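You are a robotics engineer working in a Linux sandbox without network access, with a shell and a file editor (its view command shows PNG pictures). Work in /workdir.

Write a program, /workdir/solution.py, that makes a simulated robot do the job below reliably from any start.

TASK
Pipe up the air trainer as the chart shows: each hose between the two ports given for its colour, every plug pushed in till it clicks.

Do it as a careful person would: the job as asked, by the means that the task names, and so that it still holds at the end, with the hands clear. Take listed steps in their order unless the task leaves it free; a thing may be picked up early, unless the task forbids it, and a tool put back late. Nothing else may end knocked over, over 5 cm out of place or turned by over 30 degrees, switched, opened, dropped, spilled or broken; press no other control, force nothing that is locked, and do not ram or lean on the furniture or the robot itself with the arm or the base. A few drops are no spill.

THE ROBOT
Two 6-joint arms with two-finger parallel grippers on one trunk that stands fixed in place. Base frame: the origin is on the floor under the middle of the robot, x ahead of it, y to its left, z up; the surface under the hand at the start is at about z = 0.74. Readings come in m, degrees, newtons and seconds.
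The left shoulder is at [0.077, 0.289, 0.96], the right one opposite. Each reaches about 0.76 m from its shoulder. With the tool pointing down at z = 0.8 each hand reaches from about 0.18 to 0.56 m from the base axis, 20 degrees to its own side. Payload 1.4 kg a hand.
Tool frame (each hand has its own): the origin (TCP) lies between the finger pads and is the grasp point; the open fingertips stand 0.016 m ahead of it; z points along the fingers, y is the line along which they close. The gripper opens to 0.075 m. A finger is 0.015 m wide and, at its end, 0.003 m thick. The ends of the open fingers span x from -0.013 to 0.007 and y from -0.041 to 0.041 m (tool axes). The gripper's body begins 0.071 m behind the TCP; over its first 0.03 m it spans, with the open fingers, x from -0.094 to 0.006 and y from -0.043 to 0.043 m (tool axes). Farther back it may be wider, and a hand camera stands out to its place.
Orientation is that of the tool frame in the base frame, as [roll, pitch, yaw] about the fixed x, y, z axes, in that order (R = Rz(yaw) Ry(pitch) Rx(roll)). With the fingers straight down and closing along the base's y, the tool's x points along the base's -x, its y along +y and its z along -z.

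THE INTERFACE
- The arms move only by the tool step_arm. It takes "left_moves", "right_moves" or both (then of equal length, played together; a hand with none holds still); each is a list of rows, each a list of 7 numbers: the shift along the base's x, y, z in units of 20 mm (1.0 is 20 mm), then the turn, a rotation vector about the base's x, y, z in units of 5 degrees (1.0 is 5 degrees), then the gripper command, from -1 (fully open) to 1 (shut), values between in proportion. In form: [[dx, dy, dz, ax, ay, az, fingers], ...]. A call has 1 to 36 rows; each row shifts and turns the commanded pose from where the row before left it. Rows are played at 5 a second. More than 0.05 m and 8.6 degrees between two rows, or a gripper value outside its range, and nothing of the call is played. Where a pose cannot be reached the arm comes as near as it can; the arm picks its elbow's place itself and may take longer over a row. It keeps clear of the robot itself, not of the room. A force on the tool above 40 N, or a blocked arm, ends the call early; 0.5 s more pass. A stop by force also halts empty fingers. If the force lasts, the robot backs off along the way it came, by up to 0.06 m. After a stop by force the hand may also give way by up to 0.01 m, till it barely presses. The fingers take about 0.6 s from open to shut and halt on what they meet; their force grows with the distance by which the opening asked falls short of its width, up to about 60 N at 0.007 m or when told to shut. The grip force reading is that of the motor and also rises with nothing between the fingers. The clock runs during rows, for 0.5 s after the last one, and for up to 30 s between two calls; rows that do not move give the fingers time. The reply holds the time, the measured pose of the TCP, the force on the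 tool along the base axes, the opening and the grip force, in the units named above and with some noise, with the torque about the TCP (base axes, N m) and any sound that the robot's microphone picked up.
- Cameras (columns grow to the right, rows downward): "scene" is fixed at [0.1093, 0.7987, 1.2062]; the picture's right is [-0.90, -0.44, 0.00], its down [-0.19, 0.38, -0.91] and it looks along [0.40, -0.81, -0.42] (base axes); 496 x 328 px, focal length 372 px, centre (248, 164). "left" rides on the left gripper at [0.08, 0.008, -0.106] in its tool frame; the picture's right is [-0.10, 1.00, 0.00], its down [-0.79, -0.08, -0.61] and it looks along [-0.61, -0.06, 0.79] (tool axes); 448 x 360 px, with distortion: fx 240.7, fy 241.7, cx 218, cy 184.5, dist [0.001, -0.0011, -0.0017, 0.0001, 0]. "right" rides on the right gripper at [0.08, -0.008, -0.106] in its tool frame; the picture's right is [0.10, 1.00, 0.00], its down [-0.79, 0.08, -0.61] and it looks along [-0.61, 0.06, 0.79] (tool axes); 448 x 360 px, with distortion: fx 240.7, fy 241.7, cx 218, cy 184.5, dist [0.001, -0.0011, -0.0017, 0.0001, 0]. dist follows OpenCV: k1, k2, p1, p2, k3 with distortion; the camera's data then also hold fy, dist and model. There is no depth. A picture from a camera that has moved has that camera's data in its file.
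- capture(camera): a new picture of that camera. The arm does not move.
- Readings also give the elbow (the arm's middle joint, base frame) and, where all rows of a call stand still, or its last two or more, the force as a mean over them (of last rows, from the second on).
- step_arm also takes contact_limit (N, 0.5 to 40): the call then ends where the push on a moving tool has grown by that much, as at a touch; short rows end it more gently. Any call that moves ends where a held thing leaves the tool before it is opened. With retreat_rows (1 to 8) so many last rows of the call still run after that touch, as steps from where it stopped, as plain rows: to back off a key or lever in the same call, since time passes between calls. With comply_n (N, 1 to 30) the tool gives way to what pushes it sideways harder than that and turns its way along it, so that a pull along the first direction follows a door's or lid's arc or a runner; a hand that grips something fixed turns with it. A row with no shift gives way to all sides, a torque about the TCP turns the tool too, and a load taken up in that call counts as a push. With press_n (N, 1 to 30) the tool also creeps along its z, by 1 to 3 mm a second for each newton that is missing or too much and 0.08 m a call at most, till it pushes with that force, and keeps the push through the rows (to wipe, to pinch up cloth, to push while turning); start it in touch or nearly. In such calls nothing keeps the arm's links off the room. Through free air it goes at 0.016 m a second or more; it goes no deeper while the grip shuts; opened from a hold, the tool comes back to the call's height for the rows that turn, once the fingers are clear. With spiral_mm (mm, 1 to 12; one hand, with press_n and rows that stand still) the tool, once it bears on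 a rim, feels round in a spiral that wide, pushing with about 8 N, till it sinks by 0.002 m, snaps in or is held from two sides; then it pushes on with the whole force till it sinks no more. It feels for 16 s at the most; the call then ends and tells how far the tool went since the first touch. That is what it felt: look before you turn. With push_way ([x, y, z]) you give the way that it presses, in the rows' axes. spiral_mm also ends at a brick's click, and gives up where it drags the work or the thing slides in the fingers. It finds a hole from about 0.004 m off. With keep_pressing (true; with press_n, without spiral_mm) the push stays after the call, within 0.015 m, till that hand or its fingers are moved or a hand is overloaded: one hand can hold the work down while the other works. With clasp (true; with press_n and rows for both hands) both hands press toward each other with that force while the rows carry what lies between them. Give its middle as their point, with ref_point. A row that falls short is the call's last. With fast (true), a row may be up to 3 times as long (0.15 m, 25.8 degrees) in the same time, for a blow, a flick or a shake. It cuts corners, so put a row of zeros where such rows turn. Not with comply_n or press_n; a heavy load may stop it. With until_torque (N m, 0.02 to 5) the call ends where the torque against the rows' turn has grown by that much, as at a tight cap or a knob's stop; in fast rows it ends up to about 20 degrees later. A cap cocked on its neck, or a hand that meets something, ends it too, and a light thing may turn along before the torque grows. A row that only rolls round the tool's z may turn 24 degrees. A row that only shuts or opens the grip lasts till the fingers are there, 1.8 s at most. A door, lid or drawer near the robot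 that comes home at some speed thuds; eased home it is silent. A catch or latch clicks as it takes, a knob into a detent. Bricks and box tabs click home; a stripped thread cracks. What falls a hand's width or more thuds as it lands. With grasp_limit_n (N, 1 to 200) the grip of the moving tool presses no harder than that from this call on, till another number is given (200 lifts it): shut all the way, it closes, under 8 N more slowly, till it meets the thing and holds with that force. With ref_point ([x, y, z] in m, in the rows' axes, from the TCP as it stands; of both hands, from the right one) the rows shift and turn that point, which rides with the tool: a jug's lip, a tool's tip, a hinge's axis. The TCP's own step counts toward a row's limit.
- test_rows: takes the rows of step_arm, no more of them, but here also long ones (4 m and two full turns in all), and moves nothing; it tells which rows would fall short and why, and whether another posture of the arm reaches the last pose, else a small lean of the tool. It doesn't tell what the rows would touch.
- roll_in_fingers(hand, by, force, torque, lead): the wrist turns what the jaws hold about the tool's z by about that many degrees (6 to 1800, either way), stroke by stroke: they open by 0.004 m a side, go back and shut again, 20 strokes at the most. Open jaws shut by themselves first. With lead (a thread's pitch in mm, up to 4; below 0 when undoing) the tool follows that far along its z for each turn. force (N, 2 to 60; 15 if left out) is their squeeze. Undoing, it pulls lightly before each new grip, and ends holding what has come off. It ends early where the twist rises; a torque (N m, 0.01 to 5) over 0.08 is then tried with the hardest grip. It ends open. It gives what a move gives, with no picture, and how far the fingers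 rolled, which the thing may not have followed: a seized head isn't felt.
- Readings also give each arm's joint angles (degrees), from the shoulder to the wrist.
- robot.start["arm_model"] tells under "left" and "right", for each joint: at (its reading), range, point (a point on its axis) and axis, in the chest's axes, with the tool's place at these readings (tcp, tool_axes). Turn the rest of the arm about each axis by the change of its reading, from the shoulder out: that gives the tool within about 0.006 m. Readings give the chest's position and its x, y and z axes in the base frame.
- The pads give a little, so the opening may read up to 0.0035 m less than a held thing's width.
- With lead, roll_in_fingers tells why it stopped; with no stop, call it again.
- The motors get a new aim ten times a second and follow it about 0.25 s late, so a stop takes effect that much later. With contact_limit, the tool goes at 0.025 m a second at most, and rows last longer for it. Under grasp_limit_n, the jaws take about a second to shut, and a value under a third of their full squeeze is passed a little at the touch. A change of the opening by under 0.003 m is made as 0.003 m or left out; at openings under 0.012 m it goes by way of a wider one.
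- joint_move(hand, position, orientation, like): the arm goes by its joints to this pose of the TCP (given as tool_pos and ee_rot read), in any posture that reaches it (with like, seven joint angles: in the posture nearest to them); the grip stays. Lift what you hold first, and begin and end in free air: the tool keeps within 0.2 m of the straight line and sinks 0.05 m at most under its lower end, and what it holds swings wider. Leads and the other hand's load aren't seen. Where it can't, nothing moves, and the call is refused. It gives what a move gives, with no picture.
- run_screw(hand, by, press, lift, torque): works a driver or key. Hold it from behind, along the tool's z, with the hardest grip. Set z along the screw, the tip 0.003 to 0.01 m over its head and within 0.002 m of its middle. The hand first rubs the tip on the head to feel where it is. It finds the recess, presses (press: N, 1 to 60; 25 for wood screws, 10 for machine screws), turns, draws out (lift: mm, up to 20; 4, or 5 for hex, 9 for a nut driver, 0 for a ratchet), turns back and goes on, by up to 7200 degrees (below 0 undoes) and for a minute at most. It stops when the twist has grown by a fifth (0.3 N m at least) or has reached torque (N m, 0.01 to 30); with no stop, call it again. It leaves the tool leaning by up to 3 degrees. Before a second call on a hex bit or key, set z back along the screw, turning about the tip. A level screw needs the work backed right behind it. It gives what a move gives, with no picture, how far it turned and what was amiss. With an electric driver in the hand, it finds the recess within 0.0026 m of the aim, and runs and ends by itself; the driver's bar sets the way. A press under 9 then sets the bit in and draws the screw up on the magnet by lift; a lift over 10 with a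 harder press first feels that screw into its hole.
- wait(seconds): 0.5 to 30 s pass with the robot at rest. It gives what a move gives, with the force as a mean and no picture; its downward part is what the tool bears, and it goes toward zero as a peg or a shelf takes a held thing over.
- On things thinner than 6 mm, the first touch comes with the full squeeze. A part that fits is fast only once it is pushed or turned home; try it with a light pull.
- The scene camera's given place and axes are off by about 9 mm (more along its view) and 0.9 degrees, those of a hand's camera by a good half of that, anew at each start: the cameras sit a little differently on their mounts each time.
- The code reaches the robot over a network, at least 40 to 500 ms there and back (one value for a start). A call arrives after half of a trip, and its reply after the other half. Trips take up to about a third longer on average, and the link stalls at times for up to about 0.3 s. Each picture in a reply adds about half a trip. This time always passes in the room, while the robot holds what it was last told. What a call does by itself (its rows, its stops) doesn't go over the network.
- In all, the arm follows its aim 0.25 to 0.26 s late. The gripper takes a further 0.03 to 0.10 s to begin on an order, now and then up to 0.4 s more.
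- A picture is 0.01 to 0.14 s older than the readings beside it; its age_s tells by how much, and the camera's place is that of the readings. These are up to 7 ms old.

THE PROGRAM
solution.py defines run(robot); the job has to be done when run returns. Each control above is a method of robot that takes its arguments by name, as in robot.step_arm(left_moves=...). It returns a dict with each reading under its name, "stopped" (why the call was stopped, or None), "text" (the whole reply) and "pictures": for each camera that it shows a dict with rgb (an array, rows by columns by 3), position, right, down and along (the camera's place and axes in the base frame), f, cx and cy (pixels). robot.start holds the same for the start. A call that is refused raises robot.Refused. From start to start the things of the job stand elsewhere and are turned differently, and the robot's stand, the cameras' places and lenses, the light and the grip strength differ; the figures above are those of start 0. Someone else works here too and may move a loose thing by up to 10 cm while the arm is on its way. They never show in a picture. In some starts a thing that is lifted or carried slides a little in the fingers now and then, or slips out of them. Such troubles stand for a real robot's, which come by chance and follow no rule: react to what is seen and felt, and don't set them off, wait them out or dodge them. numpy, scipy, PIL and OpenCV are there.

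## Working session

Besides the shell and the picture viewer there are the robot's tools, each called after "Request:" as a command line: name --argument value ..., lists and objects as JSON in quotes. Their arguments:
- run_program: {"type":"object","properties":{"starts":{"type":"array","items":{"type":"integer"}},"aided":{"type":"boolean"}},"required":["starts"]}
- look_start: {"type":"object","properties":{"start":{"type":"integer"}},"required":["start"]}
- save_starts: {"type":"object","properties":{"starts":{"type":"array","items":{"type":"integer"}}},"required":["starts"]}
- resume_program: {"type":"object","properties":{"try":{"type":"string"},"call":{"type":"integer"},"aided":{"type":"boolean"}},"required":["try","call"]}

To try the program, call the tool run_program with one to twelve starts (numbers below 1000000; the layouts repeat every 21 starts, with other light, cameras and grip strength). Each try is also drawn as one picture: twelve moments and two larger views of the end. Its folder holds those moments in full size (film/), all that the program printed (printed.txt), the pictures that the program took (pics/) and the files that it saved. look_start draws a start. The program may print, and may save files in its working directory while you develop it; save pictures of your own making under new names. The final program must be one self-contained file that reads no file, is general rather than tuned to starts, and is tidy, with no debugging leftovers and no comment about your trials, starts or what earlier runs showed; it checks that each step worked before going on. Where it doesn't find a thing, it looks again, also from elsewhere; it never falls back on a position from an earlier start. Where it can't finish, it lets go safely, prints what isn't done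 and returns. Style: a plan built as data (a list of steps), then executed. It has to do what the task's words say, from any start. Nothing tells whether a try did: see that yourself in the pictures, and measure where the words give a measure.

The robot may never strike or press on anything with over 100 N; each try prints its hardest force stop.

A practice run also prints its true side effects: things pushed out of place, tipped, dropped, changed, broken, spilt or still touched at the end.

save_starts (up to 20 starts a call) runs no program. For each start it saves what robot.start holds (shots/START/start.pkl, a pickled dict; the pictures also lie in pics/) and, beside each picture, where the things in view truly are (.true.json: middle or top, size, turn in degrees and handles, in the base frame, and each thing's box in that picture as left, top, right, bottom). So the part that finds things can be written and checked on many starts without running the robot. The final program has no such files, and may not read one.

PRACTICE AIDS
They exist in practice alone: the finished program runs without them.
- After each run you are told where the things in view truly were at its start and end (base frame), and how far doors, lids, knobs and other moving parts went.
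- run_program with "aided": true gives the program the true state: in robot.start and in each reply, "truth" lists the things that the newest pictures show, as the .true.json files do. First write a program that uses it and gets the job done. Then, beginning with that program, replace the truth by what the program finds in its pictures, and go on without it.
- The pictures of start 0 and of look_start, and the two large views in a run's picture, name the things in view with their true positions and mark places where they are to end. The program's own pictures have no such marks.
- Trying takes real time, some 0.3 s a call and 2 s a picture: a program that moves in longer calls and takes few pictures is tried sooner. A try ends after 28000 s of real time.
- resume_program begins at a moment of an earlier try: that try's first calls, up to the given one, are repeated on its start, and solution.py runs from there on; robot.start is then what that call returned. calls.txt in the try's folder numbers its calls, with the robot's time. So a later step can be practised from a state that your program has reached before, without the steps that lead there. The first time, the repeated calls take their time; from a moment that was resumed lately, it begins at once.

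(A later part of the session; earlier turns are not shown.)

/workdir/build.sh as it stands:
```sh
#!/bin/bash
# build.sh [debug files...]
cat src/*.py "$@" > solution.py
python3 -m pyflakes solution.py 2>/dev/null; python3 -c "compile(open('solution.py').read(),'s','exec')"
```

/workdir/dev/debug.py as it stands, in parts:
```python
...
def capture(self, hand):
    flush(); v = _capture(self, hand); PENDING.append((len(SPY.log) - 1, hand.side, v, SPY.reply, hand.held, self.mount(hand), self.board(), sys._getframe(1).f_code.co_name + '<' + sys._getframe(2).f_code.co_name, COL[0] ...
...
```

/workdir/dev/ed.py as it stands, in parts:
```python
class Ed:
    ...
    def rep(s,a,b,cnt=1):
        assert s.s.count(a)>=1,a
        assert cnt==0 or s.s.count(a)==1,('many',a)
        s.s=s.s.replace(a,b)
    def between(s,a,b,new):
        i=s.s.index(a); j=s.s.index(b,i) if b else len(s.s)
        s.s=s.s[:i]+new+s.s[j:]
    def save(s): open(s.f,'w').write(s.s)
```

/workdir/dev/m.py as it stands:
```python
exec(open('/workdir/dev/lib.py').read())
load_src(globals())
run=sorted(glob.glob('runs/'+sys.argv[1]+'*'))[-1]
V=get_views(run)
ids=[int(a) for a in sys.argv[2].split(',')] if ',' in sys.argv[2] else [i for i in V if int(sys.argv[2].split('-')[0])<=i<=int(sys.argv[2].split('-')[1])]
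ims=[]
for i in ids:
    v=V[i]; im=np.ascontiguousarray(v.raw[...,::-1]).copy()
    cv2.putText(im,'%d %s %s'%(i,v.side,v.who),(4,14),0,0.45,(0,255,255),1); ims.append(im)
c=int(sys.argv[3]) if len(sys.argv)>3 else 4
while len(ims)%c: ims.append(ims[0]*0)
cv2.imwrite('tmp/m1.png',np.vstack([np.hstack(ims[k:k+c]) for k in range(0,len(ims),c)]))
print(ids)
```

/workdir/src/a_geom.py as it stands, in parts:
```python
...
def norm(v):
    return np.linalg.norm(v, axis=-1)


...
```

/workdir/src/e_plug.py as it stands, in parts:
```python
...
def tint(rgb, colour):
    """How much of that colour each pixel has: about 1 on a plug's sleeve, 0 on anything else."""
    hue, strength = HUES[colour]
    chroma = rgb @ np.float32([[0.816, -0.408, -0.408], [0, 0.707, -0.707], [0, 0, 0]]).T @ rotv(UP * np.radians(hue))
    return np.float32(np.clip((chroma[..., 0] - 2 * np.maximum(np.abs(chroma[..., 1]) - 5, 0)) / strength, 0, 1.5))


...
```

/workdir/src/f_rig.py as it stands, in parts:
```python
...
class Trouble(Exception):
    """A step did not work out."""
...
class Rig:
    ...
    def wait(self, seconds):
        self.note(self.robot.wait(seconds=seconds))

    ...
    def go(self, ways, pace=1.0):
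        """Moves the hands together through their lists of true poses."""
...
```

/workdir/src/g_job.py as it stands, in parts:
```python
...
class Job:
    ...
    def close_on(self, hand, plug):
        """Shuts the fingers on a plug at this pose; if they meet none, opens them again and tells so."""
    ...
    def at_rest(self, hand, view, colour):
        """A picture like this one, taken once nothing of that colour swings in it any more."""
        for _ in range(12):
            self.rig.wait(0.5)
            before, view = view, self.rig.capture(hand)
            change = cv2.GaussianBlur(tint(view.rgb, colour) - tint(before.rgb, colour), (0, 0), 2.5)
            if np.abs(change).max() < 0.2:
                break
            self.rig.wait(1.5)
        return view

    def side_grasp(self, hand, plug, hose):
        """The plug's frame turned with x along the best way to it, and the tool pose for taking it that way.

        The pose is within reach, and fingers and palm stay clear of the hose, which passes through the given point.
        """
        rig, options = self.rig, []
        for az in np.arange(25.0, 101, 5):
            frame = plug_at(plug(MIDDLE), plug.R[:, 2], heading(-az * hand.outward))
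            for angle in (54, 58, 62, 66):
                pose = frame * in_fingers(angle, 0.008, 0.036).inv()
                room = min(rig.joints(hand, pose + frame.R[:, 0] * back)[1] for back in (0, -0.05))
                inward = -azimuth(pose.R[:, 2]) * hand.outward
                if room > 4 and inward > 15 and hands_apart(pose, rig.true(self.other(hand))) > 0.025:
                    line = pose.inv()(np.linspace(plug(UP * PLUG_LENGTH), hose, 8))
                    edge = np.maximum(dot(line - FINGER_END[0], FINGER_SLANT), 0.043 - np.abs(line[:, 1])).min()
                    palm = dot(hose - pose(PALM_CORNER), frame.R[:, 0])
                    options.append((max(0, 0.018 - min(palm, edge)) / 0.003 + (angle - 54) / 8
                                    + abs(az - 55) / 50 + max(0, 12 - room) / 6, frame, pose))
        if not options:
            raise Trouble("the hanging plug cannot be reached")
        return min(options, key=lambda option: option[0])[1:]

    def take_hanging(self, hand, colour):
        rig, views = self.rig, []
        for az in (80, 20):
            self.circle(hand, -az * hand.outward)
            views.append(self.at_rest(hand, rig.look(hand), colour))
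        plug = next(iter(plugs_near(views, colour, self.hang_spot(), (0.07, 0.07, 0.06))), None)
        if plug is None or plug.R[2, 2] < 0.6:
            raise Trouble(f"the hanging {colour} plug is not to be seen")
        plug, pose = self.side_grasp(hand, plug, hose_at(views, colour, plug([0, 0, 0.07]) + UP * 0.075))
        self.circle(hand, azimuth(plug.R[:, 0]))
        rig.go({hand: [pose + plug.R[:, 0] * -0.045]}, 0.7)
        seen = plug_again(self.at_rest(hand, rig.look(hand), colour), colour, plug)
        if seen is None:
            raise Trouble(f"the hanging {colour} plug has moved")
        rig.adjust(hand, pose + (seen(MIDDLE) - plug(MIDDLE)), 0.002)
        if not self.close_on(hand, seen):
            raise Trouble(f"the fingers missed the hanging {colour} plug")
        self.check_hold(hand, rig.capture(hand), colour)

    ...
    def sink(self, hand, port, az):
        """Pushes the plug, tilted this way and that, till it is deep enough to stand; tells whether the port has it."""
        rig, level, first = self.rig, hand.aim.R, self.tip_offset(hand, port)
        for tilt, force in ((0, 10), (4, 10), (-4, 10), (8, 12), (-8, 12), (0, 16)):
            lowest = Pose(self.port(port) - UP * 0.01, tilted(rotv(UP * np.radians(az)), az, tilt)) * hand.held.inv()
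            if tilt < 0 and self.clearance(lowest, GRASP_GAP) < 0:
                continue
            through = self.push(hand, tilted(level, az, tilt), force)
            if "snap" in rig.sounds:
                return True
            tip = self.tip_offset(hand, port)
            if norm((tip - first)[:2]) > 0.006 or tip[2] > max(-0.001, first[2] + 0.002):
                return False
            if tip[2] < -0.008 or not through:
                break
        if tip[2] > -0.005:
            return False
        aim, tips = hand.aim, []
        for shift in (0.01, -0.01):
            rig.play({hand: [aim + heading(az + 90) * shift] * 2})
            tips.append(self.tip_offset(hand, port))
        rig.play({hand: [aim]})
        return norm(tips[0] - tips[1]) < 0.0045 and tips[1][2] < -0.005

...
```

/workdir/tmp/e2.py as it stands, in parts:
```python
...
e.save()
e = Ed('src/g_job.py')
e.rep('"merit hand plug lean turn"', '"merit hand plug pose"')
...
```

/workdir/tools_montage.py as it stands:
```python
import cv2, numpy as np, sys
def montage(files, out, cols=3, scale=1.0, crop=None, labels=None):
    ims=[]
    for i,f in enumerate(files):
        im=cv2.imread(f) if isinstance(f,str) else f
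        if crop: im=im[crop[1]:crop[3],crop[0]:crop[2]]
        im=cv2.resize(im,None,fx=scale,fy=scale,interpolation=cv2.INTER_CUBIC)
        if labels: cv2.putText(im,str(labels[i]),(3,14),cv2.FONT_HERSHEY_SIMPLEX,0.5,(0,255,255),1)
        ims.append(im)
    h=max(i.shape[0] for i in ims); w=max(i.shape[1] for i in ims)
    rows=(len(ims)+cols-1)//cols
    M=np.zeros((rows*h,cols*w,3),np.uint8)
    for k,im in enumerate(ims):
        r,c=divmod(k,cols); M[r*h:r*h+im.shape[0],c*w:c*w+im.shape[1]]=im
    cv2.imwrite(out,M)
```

```bash
cd /workdir && cat dev/debug.py && cat dev/sum.py && ls dev runs | head -150
```

```text
# ---- development wrapper
import pickle, time, traceback, functools, sys
class Spy:
    def __init__(s, robot):
        s.r, s.start, s.Refused = robot, robot.start, robot.Refused
        s.log = [('start', {}, robot.start)]; s.t = robot.start.get('t'); s.truth = robot.start.get('truth') or []; s.t0 = time.time(); s.last=robot.start
    def __getattr__(s, name):
        def call(**kw):
            try: r = getattr(s.r, name)(**kw)
            except s.Refused as e:
                say('   REFUSED', str(e)[:200]); raise
            s.log.append((name, kw, {k: v for k, v in r.items() if k != 'pictures'})); s.reply = r
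            if 't' in r: s.t = r['t']; s.last=r
            if r.get('truth'): s.truth = r['truth']
            h = [l for l in r['text'].split('\n') if 'heard' in l or 'out of reach' in l]
            if h or (r.get('stopped') and 'contact_limit' not in kw): say('   !', sys._getframe(2).f_code.co_name, [x[:150] for x in h], (r.get('stopped') or '')[:150])
            if len(s.log) > MAXCALLS: raise KeyboardInterrupt
            return r
        return call
MAXCALLS = 1300
FAILS = []; MAXFAILS = 8
SPY = None
OUT = []; VIEWS = open('views.pkl', 'wb'); TRACE = open('trace.txt', 'w'); pr = lambda p: p and (p.p, p.R); PENDING = []
def say(*a):
    OUT.append('%d %.0fs ' % (len(SPY.log) - 1, SPY.t) + ' '.join(str(x) for x in a))
def fmt(x):
    if isinstance(x, Hand): return x.side
    if isinstance(x, Grasp): return 'G(%.2f %s %s %s)' % (x.merit, x.hand.side, fmt(x.plug), fmt(x.pose))
    if isinstance(x, Pose): return 'P(%.0f %.0f %.0f az%.0f el%.0f)' % (*(x.p * 1e3), azimuth(x.R[:, 2]), np.degrees(np.arccos(abs(x.R[2,2])-1e-12)))
    if isinstance(x, dict): return '{' + ' '.join(fmt(k) + ':' + fmt(v) for k, v in x.items()) + '}'
    if isinstance(x, np.ndarray) and x.ndim == 1: return str((x * 1e3).round(1).tolist())
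    if isinstance(x, np.ndarray): return 'R'
    if isinstance(x, View): return ''
    if isinstance(x, float): return '%.4g' % x
    if isinstance(x, (list, tuple)): return '[' + ' '.join(fmt(v) for v in x) + ']'
    return str(x)
COL = ['red']
def plugs():
    return ' '.join('<%s t%s>' % (' '.join('%.0f' % (c * 1e3) for c in t['centre']), t.get('tilt')) for t in SPY.truth if t['name'] == COL[0] + ' hose plug')
def holds(job):
    out=[]
    for h in job.hands:
        if h.held:
            p=job.rig.true(h)*h.held
            out.append('%s(%s t%.0f a%.0f g%.1f)'%(h.side[0].upper(),' '.join('%.0f'%c for c in p([0,0,.025])*1e3),np.degrees(np.arccos(np.clip(p.R[2,2],-1,1))),angle_of(h.held),h.gap*1e3))
    return ' '.join(out)
TOP = {step[0] for stage in PLAN for step in stage} | {'find_trainer'}
def trace(cls, name, before=False):
    f = getattr(cls, name, None)
    if f is None: return
    @functools.wraps(f)
    def g(self, *a, **k):
        if name in TOP and a and a[0] in CHART: COL[0] = a[0]
        n0 = len(SPY.log); mark = len(OUT)
        if before: say('>', name, *[fmt(x) for x in a])
        try: r = f(self, *a, **k)
        except Trouble as e:
            say('X', name, e, holds(self), plugs())
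            if name in TOP and sys._getframe(1).f_code.co_name == 'carry_out':
                FAILS.append('%s: %s' % (name, e))
                if len(FAILS) >= MAXFAILS: raise KeyboardInterrupt
            raise
        if before and len(SPY.log) == n0: del OUT[mark:]; return r
        say('<', name, '' if before else fmt([x for x in a if isinstance(x,(Hand,str))]), '=', fmt(r), holds(self), plugs())
        return r
    setattr(cls, name, g)
for n in TOP | set('take_hanging let_hang pick_up unplug'.split()): trace(Job, n, True)
for n in 'feel_in push sink tip_offset approach standby straddle seize release pull_out close_on side_grasp at_rest line_up'.split(): trace(Job, n)
_hose_at = hose_at
def hose_at(views, colour, guess):
    r = _hose_at(views, colour, guess); say('  hose', fmt(guess), fmt(r - guess)); return r
_sight = Rig.sight
def sight(self, hand, view, fit):
    c = view.camera; _sight(self, hand, view, fit); d = c.offset_to(view.camera); e = view.camera.offset_to(self.board() * fit.pose.inv())
    say('  sight', hand.side, '%.2f %d' % (fit.share, fit.count), 'ok' if view.trainer else 'REJECTED', fmt(d[:3]), np.degrees(d[3:]).round(1), 'left', fmt(e[:3]), np.degrees(e[3:]).round(1))
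Rig.sight = sight
_capture = Rig.capture
def capture(self, hand):
    flush(); v = _capture(self, hand); PENDING.append((len(SPY.log) - 1, hand.side, v, SPY.reply, hand.held, self.mount(hand), self.board(), sys._getframe(1).f_code.co_name + '<' + sys._getframe(2).f_code.co_name, COL[0])); return v
def flush():
    for i, s, v, r, h, m, b, w, c in PENDING: pickle.dump(dict(i=i, side=s, pic=r['pictures'][s], gap=v.gap, cam=pr(v.camera), truth=r.get('truth'), held=pr(h), mount=pr(m), board=pr(b), trainer=pr(v.trainer), who=w, colour=c), VIEWS)
    PENDING.clear(); VIEWS.flush()
Rig.capture = capture
_play = Rig.play
def play(self, aims, **o):
    r = _play(self, aims, **o)
    caller = sys._getframe(1).f_code.co_name
    hand = next(iter(aims))
    if caller in ('push', 'touch_down'): say('    ', caller, fmt(self.true(hand).p), 'F', SPY.last[hand.side + '_contact_force'], plugs())
    return r
Rig.play = play
_run = run
def run(robot):
    global SPY
    SPY = Spy(robot)
    try:
        _run(SPY)
    except KeyboardInterrupt:
        say('limit')
    except Exception:
        say(traceback.format_exc()); print(OUT[-1][-600:])
    finally:
        import resource; say('real %.0f' % (time.time() - SPY.t0), 'MB %.0f' % (resource.getrusage(0).ru_maxrss / 1e3))
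        TRACE.write('\n'.join(OUT) + '\n'); TRACE.close(); flush()
        pickle.dump([(n, kw, {k: v for k, v in r.items() if k != 'pictures'}) if i else (n, kw, r) for i, (n, kw, r) in enumerate(SPY.log)], open('log.pkl', 'wb'))
        print(OUT[-1])
import sys,glob,re
for f in sorted(glob.glob('/workdir/runs/%s*/trace.txt'%sys.argv[1]),key=lambda f:int(re.findall(r'start(\d+)',f)[0])):
    print('==',f.split('/')[-2]); row=''; pushes=0
    for l in open(f):
        w=l.split(); 
        if len(w)<4: print(l.rstrip()[:200]); continue
        if w[2]=='>' and w[3] in('pick_up','unplug'): row+='\n %s %s %s:'%(w[0],w[3],w[4])
        elif w[2]=='<' and w[3]=='side_grasp':
            g=re.search(r'\[(\w)\w+\] = \[P\(.*? el(\d+)\)',l).groups(); side=g[0].upper(); row+=' %s t%s'%(side,g[1])
        elif w[2]=='<' and w[3]=='take_hanging': row+=re.search(side+r'\(.*? (a\d+)',l).group(1)
        elif w[2]=='>' and w[3] in ('plug_in','press_home'): row+=' |%s %s'%(w[0],w[3][:2]); pushes=0
        elif w[2]=='<' and w[3]=='tip_offset': row+='.'; tip=re.search(r'= (\[.*?\])',l).group(1)
        elif w[2]=='<' and w[3]=='feel_in': row+=('T' if 'True' in l else 'F')+tip.replace(' ','')
        elif w[2]=='<' and w[3]=='push': row+='p'
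        elif w[2]=='<' and w[3]=='sink': row+=('T' if 'True' in l else 'F')+tip.split(',')[-1].strip(' ]')
        elif w[2]=='!': row+='*' if 'snap' in l else ' !%s:%s '%(w[0],(re.search(r'at \d+ N',l) or re.search(r"heard: [a-z, ]+",l) or re.search(r'! .{60}',l) or re.search('!.*',l)).group(0))
        elif w[2]=='X': 
            if w[3] in 'fetch hand_over plug_in press_home find_trainer calibrate inspect put_down clear_hands'.split(): row+='\n   X %s '%w[0]+re.split(r' [LR]\(| <',l[l.index('X')+2:])[0].strip()+'\n   '
        elif w[2] in('FAULT','REFUSED','limit','real','Traceback') : row+=' [%s]'%l.strip()[:150]
    print(row)
dev:
ba0.py
ba1.py
base.py
body.py
cal_board.py
debug.py
e1.py
e10.py
e11.py
e12.py
e13.py
e2.py
e3.py
e4.py
e5.py
e6.py
e7.py
e8.py
e9.py
ed.py
ekf_ba.py
ekf_cache.py
ekf_try.py
el.py
faults.py
feel.py
hang.py
j.py
kin.py
lib.py
m.py
mkfaults.py
model0.pkl
model0.py
oor.py
overpush.py
press.py
probe_body.py
probe_push.py
reach.py
reach2.py
replay.py
sinks.py
sum.py
t.py
t1.py
t2.py
t3.py
t4.py
t5.py
t_aim.py
t_board.py
t_cal.py
t_cal2.py
t_cmd.py
t_cmd2.py
t_edge.py
t_false.py
t_fit.py
t_hang.py
t_hang2.py
t_head.py
t_inhand.py
t_lying.py
t_mem.py
t_moved.py
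t_plan.py
t_plug.py
t_reach.py
t_reach3.py
t_res.py
t_room.py
t_share.py
t_side.py
t_slide.py
t_tips.py
t_v.py
takes.py
tug.py
x_joint.py

runs:
019_start0
019_start1
019_start2
019_start3
020_start4
020_start5
020_start6
020_start7
021_start12
021_start15
021_start22
021_start24
022_start1075
022_start113
022_start1181
022_start1287
022_start220
022_start326
022_start434
022_start541
022_start647
022_start753
022_start860
022_start968
023_start0
024_start0
025_start0
026_start1075
026_start113
026_start2101
026_start220
026_start3157
026_start43
026_start434
026_start45
026_start49
026_start5259
026_start6313
026_start647
027_start108
027_start1289
027_start1758
027_start1990
027_start220
027_start2224
027_start325
027_start5259
027_start5301
027_start631
027_start6376
027_start868
028_start0
029_start108
029_start2100
029_start2123
029_start2147
029_start2169
029_start2195
029_start220
029_start2217
029_start2244
029_start2267
029_start2277
029_start6376
031_start3001
031_start3002
031_start3003
```

```bash
cd /workdir && awk '$1>=660 && $1<=760' runs/031_start3011/trace.txt | cut -c1-220 | grep -v sight | head -80; python3 dev/m.py 031_start3011 680-705 4
```

```text
660 1002s      push [477.0, 136.4, 834.1] F [10.8, 11.9, -17.2] <417 241 757 t53> <475 135 813 t0>
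661 1004s      push [474.3, 132.7, 826.1] F [0.1, -0.5, -1.7] <417 241 757 t53> <475 135 813 t1>
661 1004s < push [right] = True R(478 136 813 t0 a38 g12.9) <417 241 757 t53> <475 135 813 t1>
662 1004s < tip_offset [right button IN] = [0.4, 0.2, -14.3] R(477 136 813 t0 a38 g12.9) <417 241 757 t53> <475 135 813 t1>
663 1008s      push [477.5, 136.6, 835.1] F [3.2, 3.8, -21.2] <417 241 757 t53> <475 135 813 t0>
664 1010s      push [473.3, 133.7, 826.0] F [-8.0, -8.9, -3.1] <417 241 757 t53> <475 135 813 t1>
664 1010s < push [right] = True R(477 137 813 t1 a38 g12.9) <417 241 757 t53> <475 135 813 t1>
665 1010s < tip_offset [right button IN] = [0.4, 0.2, -14.2] R(477 136 813 t1 a38 g12.9) <417 241 757 t53> <475 135 813 t1>
666 1014s    ! play [] stopped in row 14 (right hand): the force on the tool passed its limit at 40 N (the readings are from after the stop); the commanded pose is now the m
666 1014s      push [473.7, 133.1, 827.0] F [-1.8, -1.8, -4.6] <417 241 757 t53> <475 135 813 t1>
666 1014s < push [right] = False R(477 136 814 t1 a38 g12.9) <417 241 757 t53> <475 135 813 t1>
667 1014s < tip_offset [right button IN] = [0.4, 0.2, -14.0] R(477 136 814 t1 a38 g12.9) <417 241 757 t53> <475 135 813 t1>
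668 1018s    ! play [] stopped in row 15 (right hand): the arm was blocked; the commanded pose is now the measured one
668 1018s      push [474.3, 133.7, 835.6] F [0.3, 0.1, -6.6] <417 241 757 t53> <475 135 821 t1>
668 1018s < push [right] = False R(478 137 823 t1 a38 g12.9) <417 241 757 t53> <475 135 821 t1>
669 1018s < tip_offset [right button IN] = [0.6, 0.5, -5.9] R(478 137 823 t1 a38 g12.9) <417 241 757 t53> <475 135 821 t1>
670 1022s    ! play ['heard: pop'] 
670 1022s      push [532.5, 193.5, 953.3] F [-3.8, -4.1, -2.7] <624 177 772 t42> <536 202 943 t27>
671 1024s      push [490.0, 148.8, 934.4] F [1.4, 1.7, -0.1] <592 137 775 t53> <490 156 924 t3>
671 1024s < push [right] = True R(494 152 922 t3 a38 g12.9) <592 137 775 t53> <490 156 924 t3>
672 1024s < tip_offset [right button IN] = [15.8, 19.2, 95.3] R(493 155 924 t4 a38 g12.9) <584 112 774 t56> <489 153 920 t2>
672 1024s < pull_out [right button IN] = True R(493 155 924 t4 a38 g12.9) <584 112 774 t56> <489 153 920 t2>
673 1026s < unplug  = None R(491 152 921 t3 a38 g12.9) <540 144 772 t61> <489 153 920 t2>
673 1026s < fetch  = None R(491 152 921 t3 a38 g12.9) <540 144 772 t61> <489 153 920 t2>
673 1026s > hand_over green
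676 1039s > take_hanging left green
690 1056s < at_rest [left green] =  R(406 40 1123 t91 a38 g12.9) <374 52 892 t24> <406 40 1124 t91>
694 1061s < at_rest [left green] =  R(406 40 1123 t91 a38 g12.9) <374 52 892 t24> <406 40 1124 t91>
694 1061s   hose [369.9, 37.0, 1009.2] [-24.0, 14.0, 0.0]
694 1061s < side_grasp [left] = [P(379 63 870 az-110 el23) P(367 53 903 az-19 el65)] R(406 40 1123 t91 a38 g12.9) <374 52 892 t24> <406 40 1124 t91>
699 1067s < at_rest [left green] =  R(406 40 1123 t91 a38 g12.9) <374 52 893 t24> <406 39 1125 t91>
703 1073s < close_on [left] = False R(406 40 1123 t91 a38 g12.9) <369 49 890 t23> <406 39 1125 t91>
703 1073s X take_hanging the fingers missed the hanging green plug R(406 40 1123 t91 a38 g12.9) <369 49 890 t23> <406 39 1125 t91>
703 1073s X hand_over the fingers missed the hanging green plug R(406 40 1123 t91 a38 g12.9) <369 49 890 t23> <406 39 1125 t91>
703 1073s > hand_over green
706 1082s > take_hanging left green
719 1099s < at_rest [left green] =  R(423 12 1122 t91 a38 g12.9) <396 42 887 t23> <422 11 1124 t92>
723 1104s < at_rest [left green] =  R(423 12 1122 t91 a38 g12.9) <395 43 888 t23> <422 11 1124 t92>
723 1104s   hose [385.9, 31.5, 1004.2] [0.0, 0.0, 0.0]
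723 1104s < side_grasp [left] = [P(404 49 864 az-136 el21) P(388 44 897 az-19 el62)] R(423 12 1122 t91 a38 g12.9) <395 43 888 t23> <422 11 1124 t92>
728 1109s < at_rest [left green] =  R(423 12 1122 t91 a38 g12.9) <395 43 888 t23> <422 11 1124 t92>
733 1117s < close_on [left] = False R(423 12 1122 t91 a38 g12.9) <398 36 887 t23> <422 11 1124 t92>
733 1117s X take_hanging the fingers missed the hanging green plug R(423 12 1122 t91 a38 g12.9) <398 36 887 t23> <422 11 1124 t92>
733 1117s X hand_over the fingers missed the hanging green plug R(423 12 1122 t91 a38 g12.9) <398 36 887 t23> <422 11 1124 t92>
733 1117s > hand_over green
734 1118s    ! play ['left hand out of reach, approached as far as the arm can: row 1 (row 1: the arm would meet the other arm; short by 0.021 m and 5.0 degrees)'] 
734 1118s X hand_over an arm was stopped on its way R(423 12 1122 t91 a38 g12.9) <398 36 887 t23> <422 11 1124 t92>
734 1118s > hand_over green
735 1118s    ! play ['left hand out of reach, approached as far as the arm can: row 1 (row 1: the arm would meet the other arm; short by 0.028 m and 7.0 degrees)'] 
735 1118s X hand_over an arm was stopped on its way R(423 12 1122 t91 a38 g12.9) <394 40 887 t23> <422 11 1124 t92>
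735 1118s > hand_over green
736 1119s    ! play ['left hand out of reach, approached as far as the arm can: row 1 (row 1: the arm would meet the other arm; short by 0.03 m and 7.0 degrees)'] 
736 1119s X hand_over an arm was stopped on its way R(423 12 1122 t91 a38 g12.9) <391 42 886 t23> <422 11 1124 t92>
736 1119s > put_down
737 1120s    ! play ['left hand out of reach, approached as far as the arm can: row 1 (row 1: the arm would meet the other arm; short by 0.03 m and 7.0 degrees)'] 
737 1120s X put_down an arm was stopped on its way R(423 12 1122 t91 a38 g12.9) <392 40 887 t23> <422 11 1124 t92>
737 1120s > put_down
738 1121s    ! play ['left hand out of reach, approached as far as the arm can: row 1 (row 1: the arm would meet the other arm; short by 0.029 m and 7.0 degrees)'] 
738 1121s X put_down an arm was stopped on its way R(423 12 1122 t91 a38 g12.9) <393 39 887 t23> <422 11 1124 t92>
738 1121s > put_down
739 1122s    ! play ['left hand out of reach, approached as far as the arm can: row 1 (row 1: the arm would meet the other arm; short by 0.03 m and 7.0 degrees)'] 
739 1122s X put_down an arm was stopped on its way R(423 12 1122 t91 a38 g12.9) <392 39 887 t23> <422 11 1124 t92>
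739 1122s > put_down
740 1123s    ! play ['left hand out of reach, approached as far as the arm can: row 1 (row 1: the arm would meet the other arm; short by 0.029 m and 7.0 degrees)'] 
740 1123s X put_down an arm was stopped on its way R(423 12 1122 t91 a38 g12.9) <392 39 887 t23> <422 11 1124 t92>
740 1123s > put_down
741 1124s    ! play ['left hand out of reach, approached as far as the arm can: row 1 (row 1: the arm would meet the other arm; short by 0.029 m and 7.0 degrees)'] 
741 1124s X put_down an arm was stopped on its way R(423 12 1122 t91 a38 g12.9) <392 39 887 t23> <422 11 1124 t92>
741 1124s > put_down
742 1125s    ! play ['left hand out of reach, approached as far as the arm can: row 1 (row 1: the arm would meet the other arm; short by 0.029 m and 7.0 degrees)'] 
742 1125s X put_down an arm was stopped on its way R(423 12 1122 t91 a38 g12.9) <392 39 887 t23> <422 11 1124 t92>
742 1125s > put_down
743 1126s    ! play ['left hand out of reach, approached as far as the arm can: row 1 (row 1: the arm would meet the other arm; short by 0.03 m and 7.0 degrees)'] 
743 1126s X put_down an arm was stopped on its way R(423 12 1122 t91 a38 g12.9) <580 70 812 t0> <475 45 812 t1>
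743 1126s > put_down
744 1126s    ! play ['left hand out of reach, approached as far as the arm can: row 1 (row 1: the arm would meet the other arm; short by 0.029 m and 7.0 degrees)'] 
744 1126s X put_down an arm was stopped on its way R(423 12 1122 t91 a38 g12.9) <580 70 812 t0> <475 45 812 t1>
744 1126s limit
744 1126s real 3723 MB 164
[681, 684, 687, 690, 692, 694, 697, 699]
```

View /workdir/tmp/m1.png

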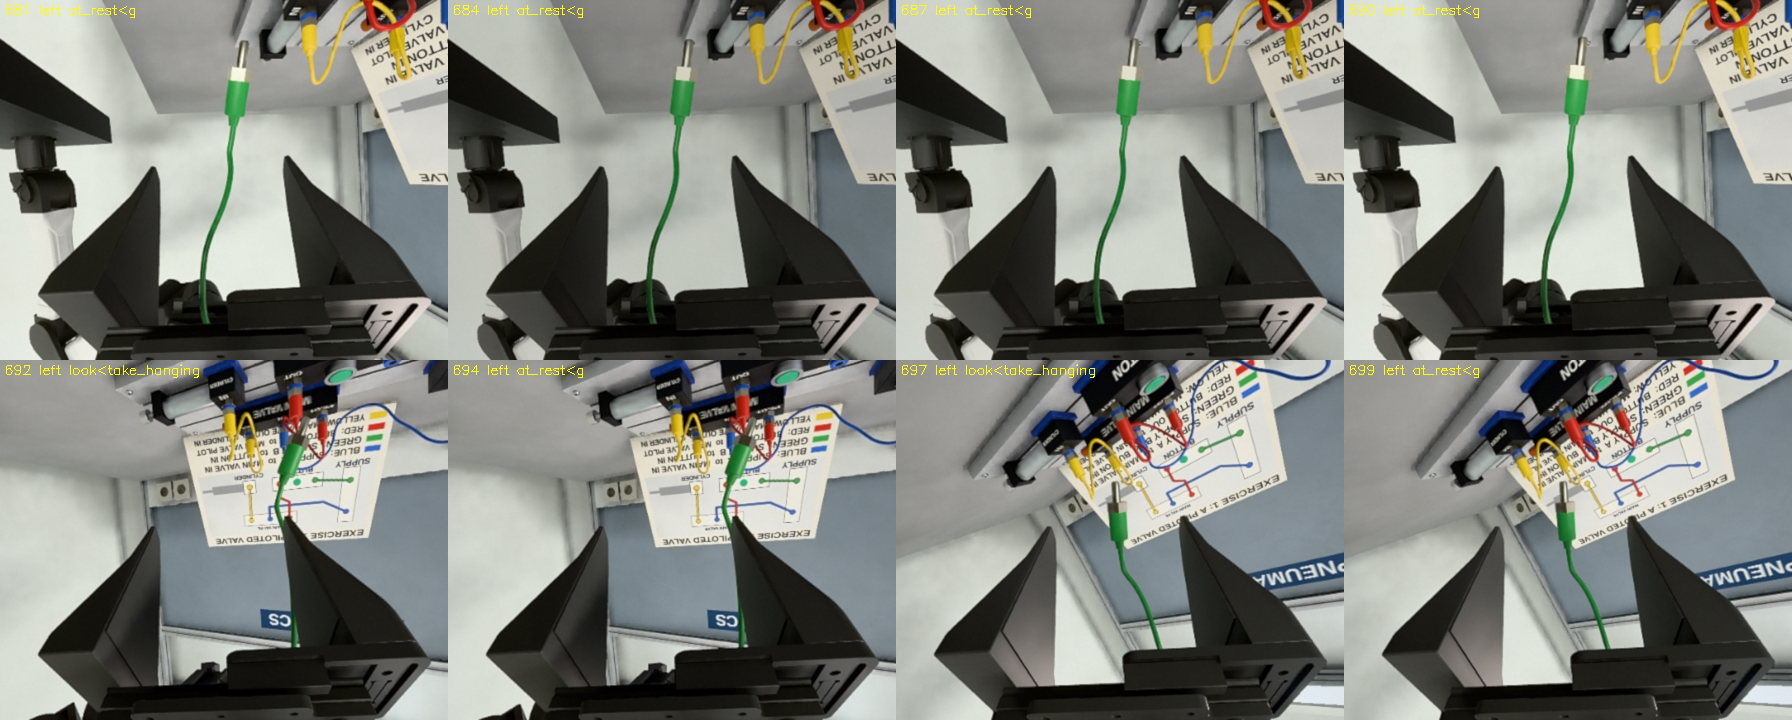

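```bash
cd /workdir && cat dev/m.py dev/lib.py dev/ed.py; python3 - <<'E'
import pickle
L=pickle.load(open('/workdir/runs/031_start3011/log.pkl','rb'))
for i in list(range(699,705))+list(range(728,735)):
    n,kw,r=L[i]
    print(i,n,r.get('t'),r.get('left_tool_pos'),r.get('left_ee_rot'),r.get('left_opening'),r.get('left_grip_force'),r.get('left_contact_force'),r.get('stopped'), [x[-1] for x in kw.get('left_moves',[])][:3])
print(L[702][2]['text'])
E
```

```text
exec(open('/workdir/dev/lib.py').read())
load_src(globals())
run=sorted(glob.glob('runs/'+sys.argv[1]+'*'))[-1]
V=get_views(run)
ids=[int(a) for a in sys.argv[2].split(',')] if ',' in sys.argv[2] else [i for i in V if int(sys.argv[2].split('-')[0])<=i<=int(sys.argv[2].split('-')[1])]
ims=[]
for i in ids:
    v=V[i]; im=np.ascontiguousarray(v.raw[...,::-1]).copy()
    cv2.putText(im,'%d %s %s'%(i,v.side,v.who),(4,14),0,0.45,(0,255,255),1); ims.append(im)
c=int(sys.argv[3]) if len(sys.argv)>3 else 4
while len(ims)%c: ims.append(ims[0]*0)
cv2.imwrite('tmp/m1.png',np.vstack([np.hstack(ims[k:k+c]) for k in range(0,len(ims),c)]))
print(ids)
import sys,glob,pickle,json,time,os
os.chdir('/workdir'); sys.path.insert(0,'/workdir')
from tools_montage import montage
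def load_src(ns,upto='z'):
    for f in sorted(glob.glob('src/*.py')):
        if os.path.basename(f)[0]<=upto: exec(compile(open(f).read(),f,'exec'),ns)
def log_pics(path):
    """(name, hand, picture, last reading, truth)"""
    L=pickle.load(open(path,'rb')); last=L[0][2]; out=[]
    for i,(n,kw,r) in enumerate(L):
        if 'left_tool_pos' in r: last=r
        for h,p in r.get('pictures',{}).items():
            if h!='scene': out.append((path.split('/')[1]+'_%d%s'%(i,h[0]),h,p,last,r.get('truth')))
    return out
def unpickle(path):
    f=open(path,'rb')
    while True:
        try: d=pickle.load(f)
        except EOFError: return
        yield from (d if isinstance(d,list) else [d])
def get_views(run):
    out={}
    for d in unpickle(run+'/views.pkl'):
        v=View(d['pic'],d['gap']); v.camera=Pose(*d['cam']); v.truth=d['truth']; v.raw=d['pic']['rgb']; out[d['i']]=v
        for k in ('held','mount','board','trainer'): setattr(v,k,d.get(k) and Pose(*d[k]))
        v.who=d.get('who'); v.colour=d.get('colour'); v.side=d['side']; v.i=d['i']
    return out
def draw_plug(v,plugs,zoom=4,half=40,at=None):
    im=cv2.resize(np.ascontiguousarray(v.raw[...,::-1]),None,fx=zoom,fy=zoom,interpolation=cv2.INTER_CUBIC)
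    for p in plugs:
        loc=v.camera.inv()*p
        for q in list(PLUG.outline(v,loc)[1])+list(v.pixels(loc([[0,0,0],[0,0,0.05]]))):
            cv2.circle(im,tuple(int(round((c+.5)*zoom-.5)) for c in q),1,(255,255,255),-1)
    if half is None: return im
    c=v.pixels(v.camera.inv()(plugs[0](MIDDLE) if at is None else at)); x,y=(np.clip(c,half,v.size-half)*zoom).astype(int)
    return im[y-half*zoom:y+half*zoom,x-half*zoom:x+half*zoom]
class Ed:
    def __init__(s,f): s.f=f; s.s=open(f).read()
    def rep(s,a,b,cnt=1):
        assert s.s.count(a)>=1,a
        assert cnt==0 or s.s.count(a)==1,('many',a)
        s.s=s.s.replace(a,b)
    def between(s,a,b,new):
        i=s.s.index(a); j=s.s.index(b,i) if b else len(s.s)
        s.s=s.s[:i]+new+s.s[j:]
    def save(s): open(s.f,'w').write(s.s)
699 capture None None None None None None None []
700 step_arm 1068.6 [0.3714, 0.0549, 0.8994] [136.1, 51.2, 111.7] 0.0749 0.0 [-4.1, 3.4, 1.6] None [-1.0, -1.0, -1.0]
701 step_arm 1069.7 [0.3725, 0.0518, 0.8991] [136.3, 51.8, 110.8] 0.0749 0.1 [-1.6, 0.4, 2.9] None [-1.0, -1.0]
702 step_arm 1071.3 [0.3734, 0.0516, 0.8999] [136.3, 52.0, 110.8] 0.027 48.9 [-0.9, 1.2, 1.6] None [1.0, 1.0, 1.0]
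703 step_arm 1073.0 [0.3734, 0.0516, 0.8999] [136.4, 52.0, 110.8] 0.0745 0.0 [-2.1, 0.3, 0.0] None [-1.0, -1.0, -1.0]
704 step_arm 1075.7 [0.3412, 0.0644, 0.951] [177.9, 55.8, 117.9] 0.0745 0.2 [-4.8, 2.3, -3.3] None [-1.0, -1.0, -1.0]
728 capture None None None None None None None []
729 step_arm 1111.1 [0.3951, 0.047, 0.8951] [140.7, 51.8, 116.6] 0.0749 0.1 [-5.0, 4.1, 1.1] None [-1.0, -1.0, -1.0]
730 step_arm 1112.2 [0.3946, 0.0444, 0.8955] [141.1, 51.7, 116.2] 0.0749 0.1 [-3.9, 3.5, 0.9] None [-1.0, -1.0]
731 step_arm 1113.3 [0.3938, 0.0445, 0.8933] [141.6, 51.2, 116.1] 0.0749 0.0 [-1.4, -0.6, 1.9] None [-1.0, -1.0]
732 step_arm 1114.9 [0.3931, 0.0431, 0.8925] [141.6, 51.0, 115.9] 0.0293 50.6 [-3.0, 3.2, 1.0] None [1.0, 1.0, 1.0]
733 step_arm 1116.6 [0.3926, 0.0434, 0.8918] [141.6, 50.8, 115.9] 0.0749 0.2 [-2.3, 3.4, -0.2] None [-1.0, -1.0, -1.0]
734 step_arm 1117.5 [0.3858, 0.0408, 0.8951] [144.3, 51.5, 118.5] 0.0749 0.1 [1.9, -0.1, -4.2] None [-1.0, -1.0, -1.0]
t: 1071.3
left_tool_pos: [0.3734, 0.0516, 0.8999]
left_ee_rot: [136.3, 52.0, 110.8]
left_contact_force: [-0.9, 1.2, 1.6]
left_mean force: [-2.05, 0.59, 1.18]
left_wrist_torque: [0.06, 0.01, 0.08]
left_opening: 0.027
left_grip_force: 48.9
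left_joint angles: [51.2, 5.7, 0.0, 142.5, -27.7, 118.7, -12.6]
left_elbow: [0.0891, 0.264, 1.2229]
right_tool_pos: [0.4057, 0.0281, 1.1223]
right_ee_rot: [-95.9, -8.2, -1.7]
right_contact_force: [2.5, 0.5, -0.6]
right_mean force: [1.28, 0.61, -0.47]
right_wrist_torque: [-0.03, 0.07, 0.02]
right_opening: 0.0129
right_grip_force: 50.1
right_joint angles: [29.1, 1.0, 0.0, 120.5, -20.4, 32.1, -107.7]
right_elbow: [0.0811, -0.288, 1.2239]
left joints allow a turn about the tool's z of: [100.0, -130.0]
chest position: [0.0, -0.0001, 0.96]
chest axes: [[1.0, 0.0, 0.0], [0.0, 1.0, 0.0], [0.0, 0.0, 1.0]]
stops so far: 2, the hardest at 40 N
```

```bash
cd /workdir && cp -r src old/src_v7 && python3 - <<'E'
exec(open('dev/ed.py').read())
e=Ed('src/g_job.py')
e.between('''        """A picture like this one, taken once nothing''','''    def side_grasp''','''        """A picture like this one, taken once nothing of that colour swings in it any more.

        The pauses differ, since two pictures that are a whole swing apart look alike.
        """
        calm = 0
        for pause in (0.5, 0.85) * 10:
            self.rig.wait(pause)
            before, view = view, self.rig.capture(hand)
            change = cv2.GaussianBlur(tint(view.rgb, colour) - tint(before.rgb, colour), (0, 0), 2.5)
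            calm = calm + 1 if np.abs(change).max() < 0.2 else 0
            if calm == 2:
                break
            if not calm:
                self.rig.wait(1.5)
        return view

''')
e.rep('''            if norm((tip - first)[:2]) > 0.006 or tip[2] > max(-0.001, first[2] + 0.002):
                return False
            if tip[2] < -0.008 or not through:
                break
''','''            if tip[2] > max(-0.001, first[2] + 0.002):
                return False
            if tip[2] < -0.008 or norm((tip - first)[:2]) > 0.006 or not through:
                break
''')
e.rep('''        rig.go({hand: [pose + plug.R[:, 0] * -0.045]}, 0.7)
        seen =''','''        before = pose + plug.R[:, 0] * -0.045
        rig.go({hand: [before]}, 0.7)
        seen =''')
e.rep('''        if not self.close_on(hand, seen):
            raise Trouble(f"the fingers missed the hanging''','''        if not self.close_on(hand, seen):
            rig.go({hand: [before]}, 0.7)
            raise Trouble(f"the fingers missed the hanging''')
e.save()
E
cat dev/t_hang2.py | head -40; grep -h at_rest runs/029*/trace.txt | wc -l
```

```text
exec(open('/workdir/dev/lib.py').read()); load_src(globals())
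from multiprocessing import Pool
def one(run):
    V=get_views(run); out=[]; rest=[]
    fits=[]
    _r=Shape.refine
    def refine(*a):
        f=_r(PLUG,*a); fits.append(f); return f
    PLUG.refine=refine
    for l in open(run+'/trace.txt'):
        w=l.split()
        if len(w)<4: continue
        if w[2:4]==['>','take_hanging']: rest=[]; col=w[5]
        if w[2:4]==['<','at_rest']:
            v=V[int(w[0])]; rest.append(v)
            if len(rest)<2: continue
            T=np.array([t['centre'] for t in v.truth if t['name']==col+' hose plug']); 
            if not len(T): continue
            T=T[norm(T-[.37,0,.88]).argmin()]
            if T[2]<.8: continue
            del fits[:]
            if len(rest)==2:
                r=plugs_near(rest,col,np.array([.37,0,.885]),(.07,.07,.06)); plug=r[0] if r else None; kind='two'
            elif plug:
                fr=plug_at(plug(MIDDLE),plug.R[:,2],unit(plug(MIDDLE)-v.camera.p)); r=plug_again(v,col,fr); r=[r] if r else []; kind='one'
            out.append((kind,run[5:],v.i,col,len(r),[(round(f.share,2),f.count,round(1e3*norm(f.pose([0,0,.025])-T))) for f in fits]))
    return out
if __name__=='__main__':
    with Pool(4) as p: R=sum(p.map(one,sorted(glob.glob('runs/019*')+glob.glob('runs/020*')+glob.glob('runs/02[1-9]*'))),[])
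    for kind in ('two','one'):
        X=[r for r in R if r[0]==kind]; print(kind,len(X),'found',sum(r[4]>0 for r in X),'share pct',np.percentile([r[5][0][0] for r in X if r[5]],[0,5,10,25,50]).round(2),'err',np.percentile([r[5][0][2] for r in X if r[5]],[50,90,100]))
        for r in X:
            if r[4]!=1 or r[5][0][0]<0.75 or r[5][0][2]>7: print('  ',r)
285
```

```bash
cd /workdir && ./build.sh dev/debug.py
```

```text
(no output)
```

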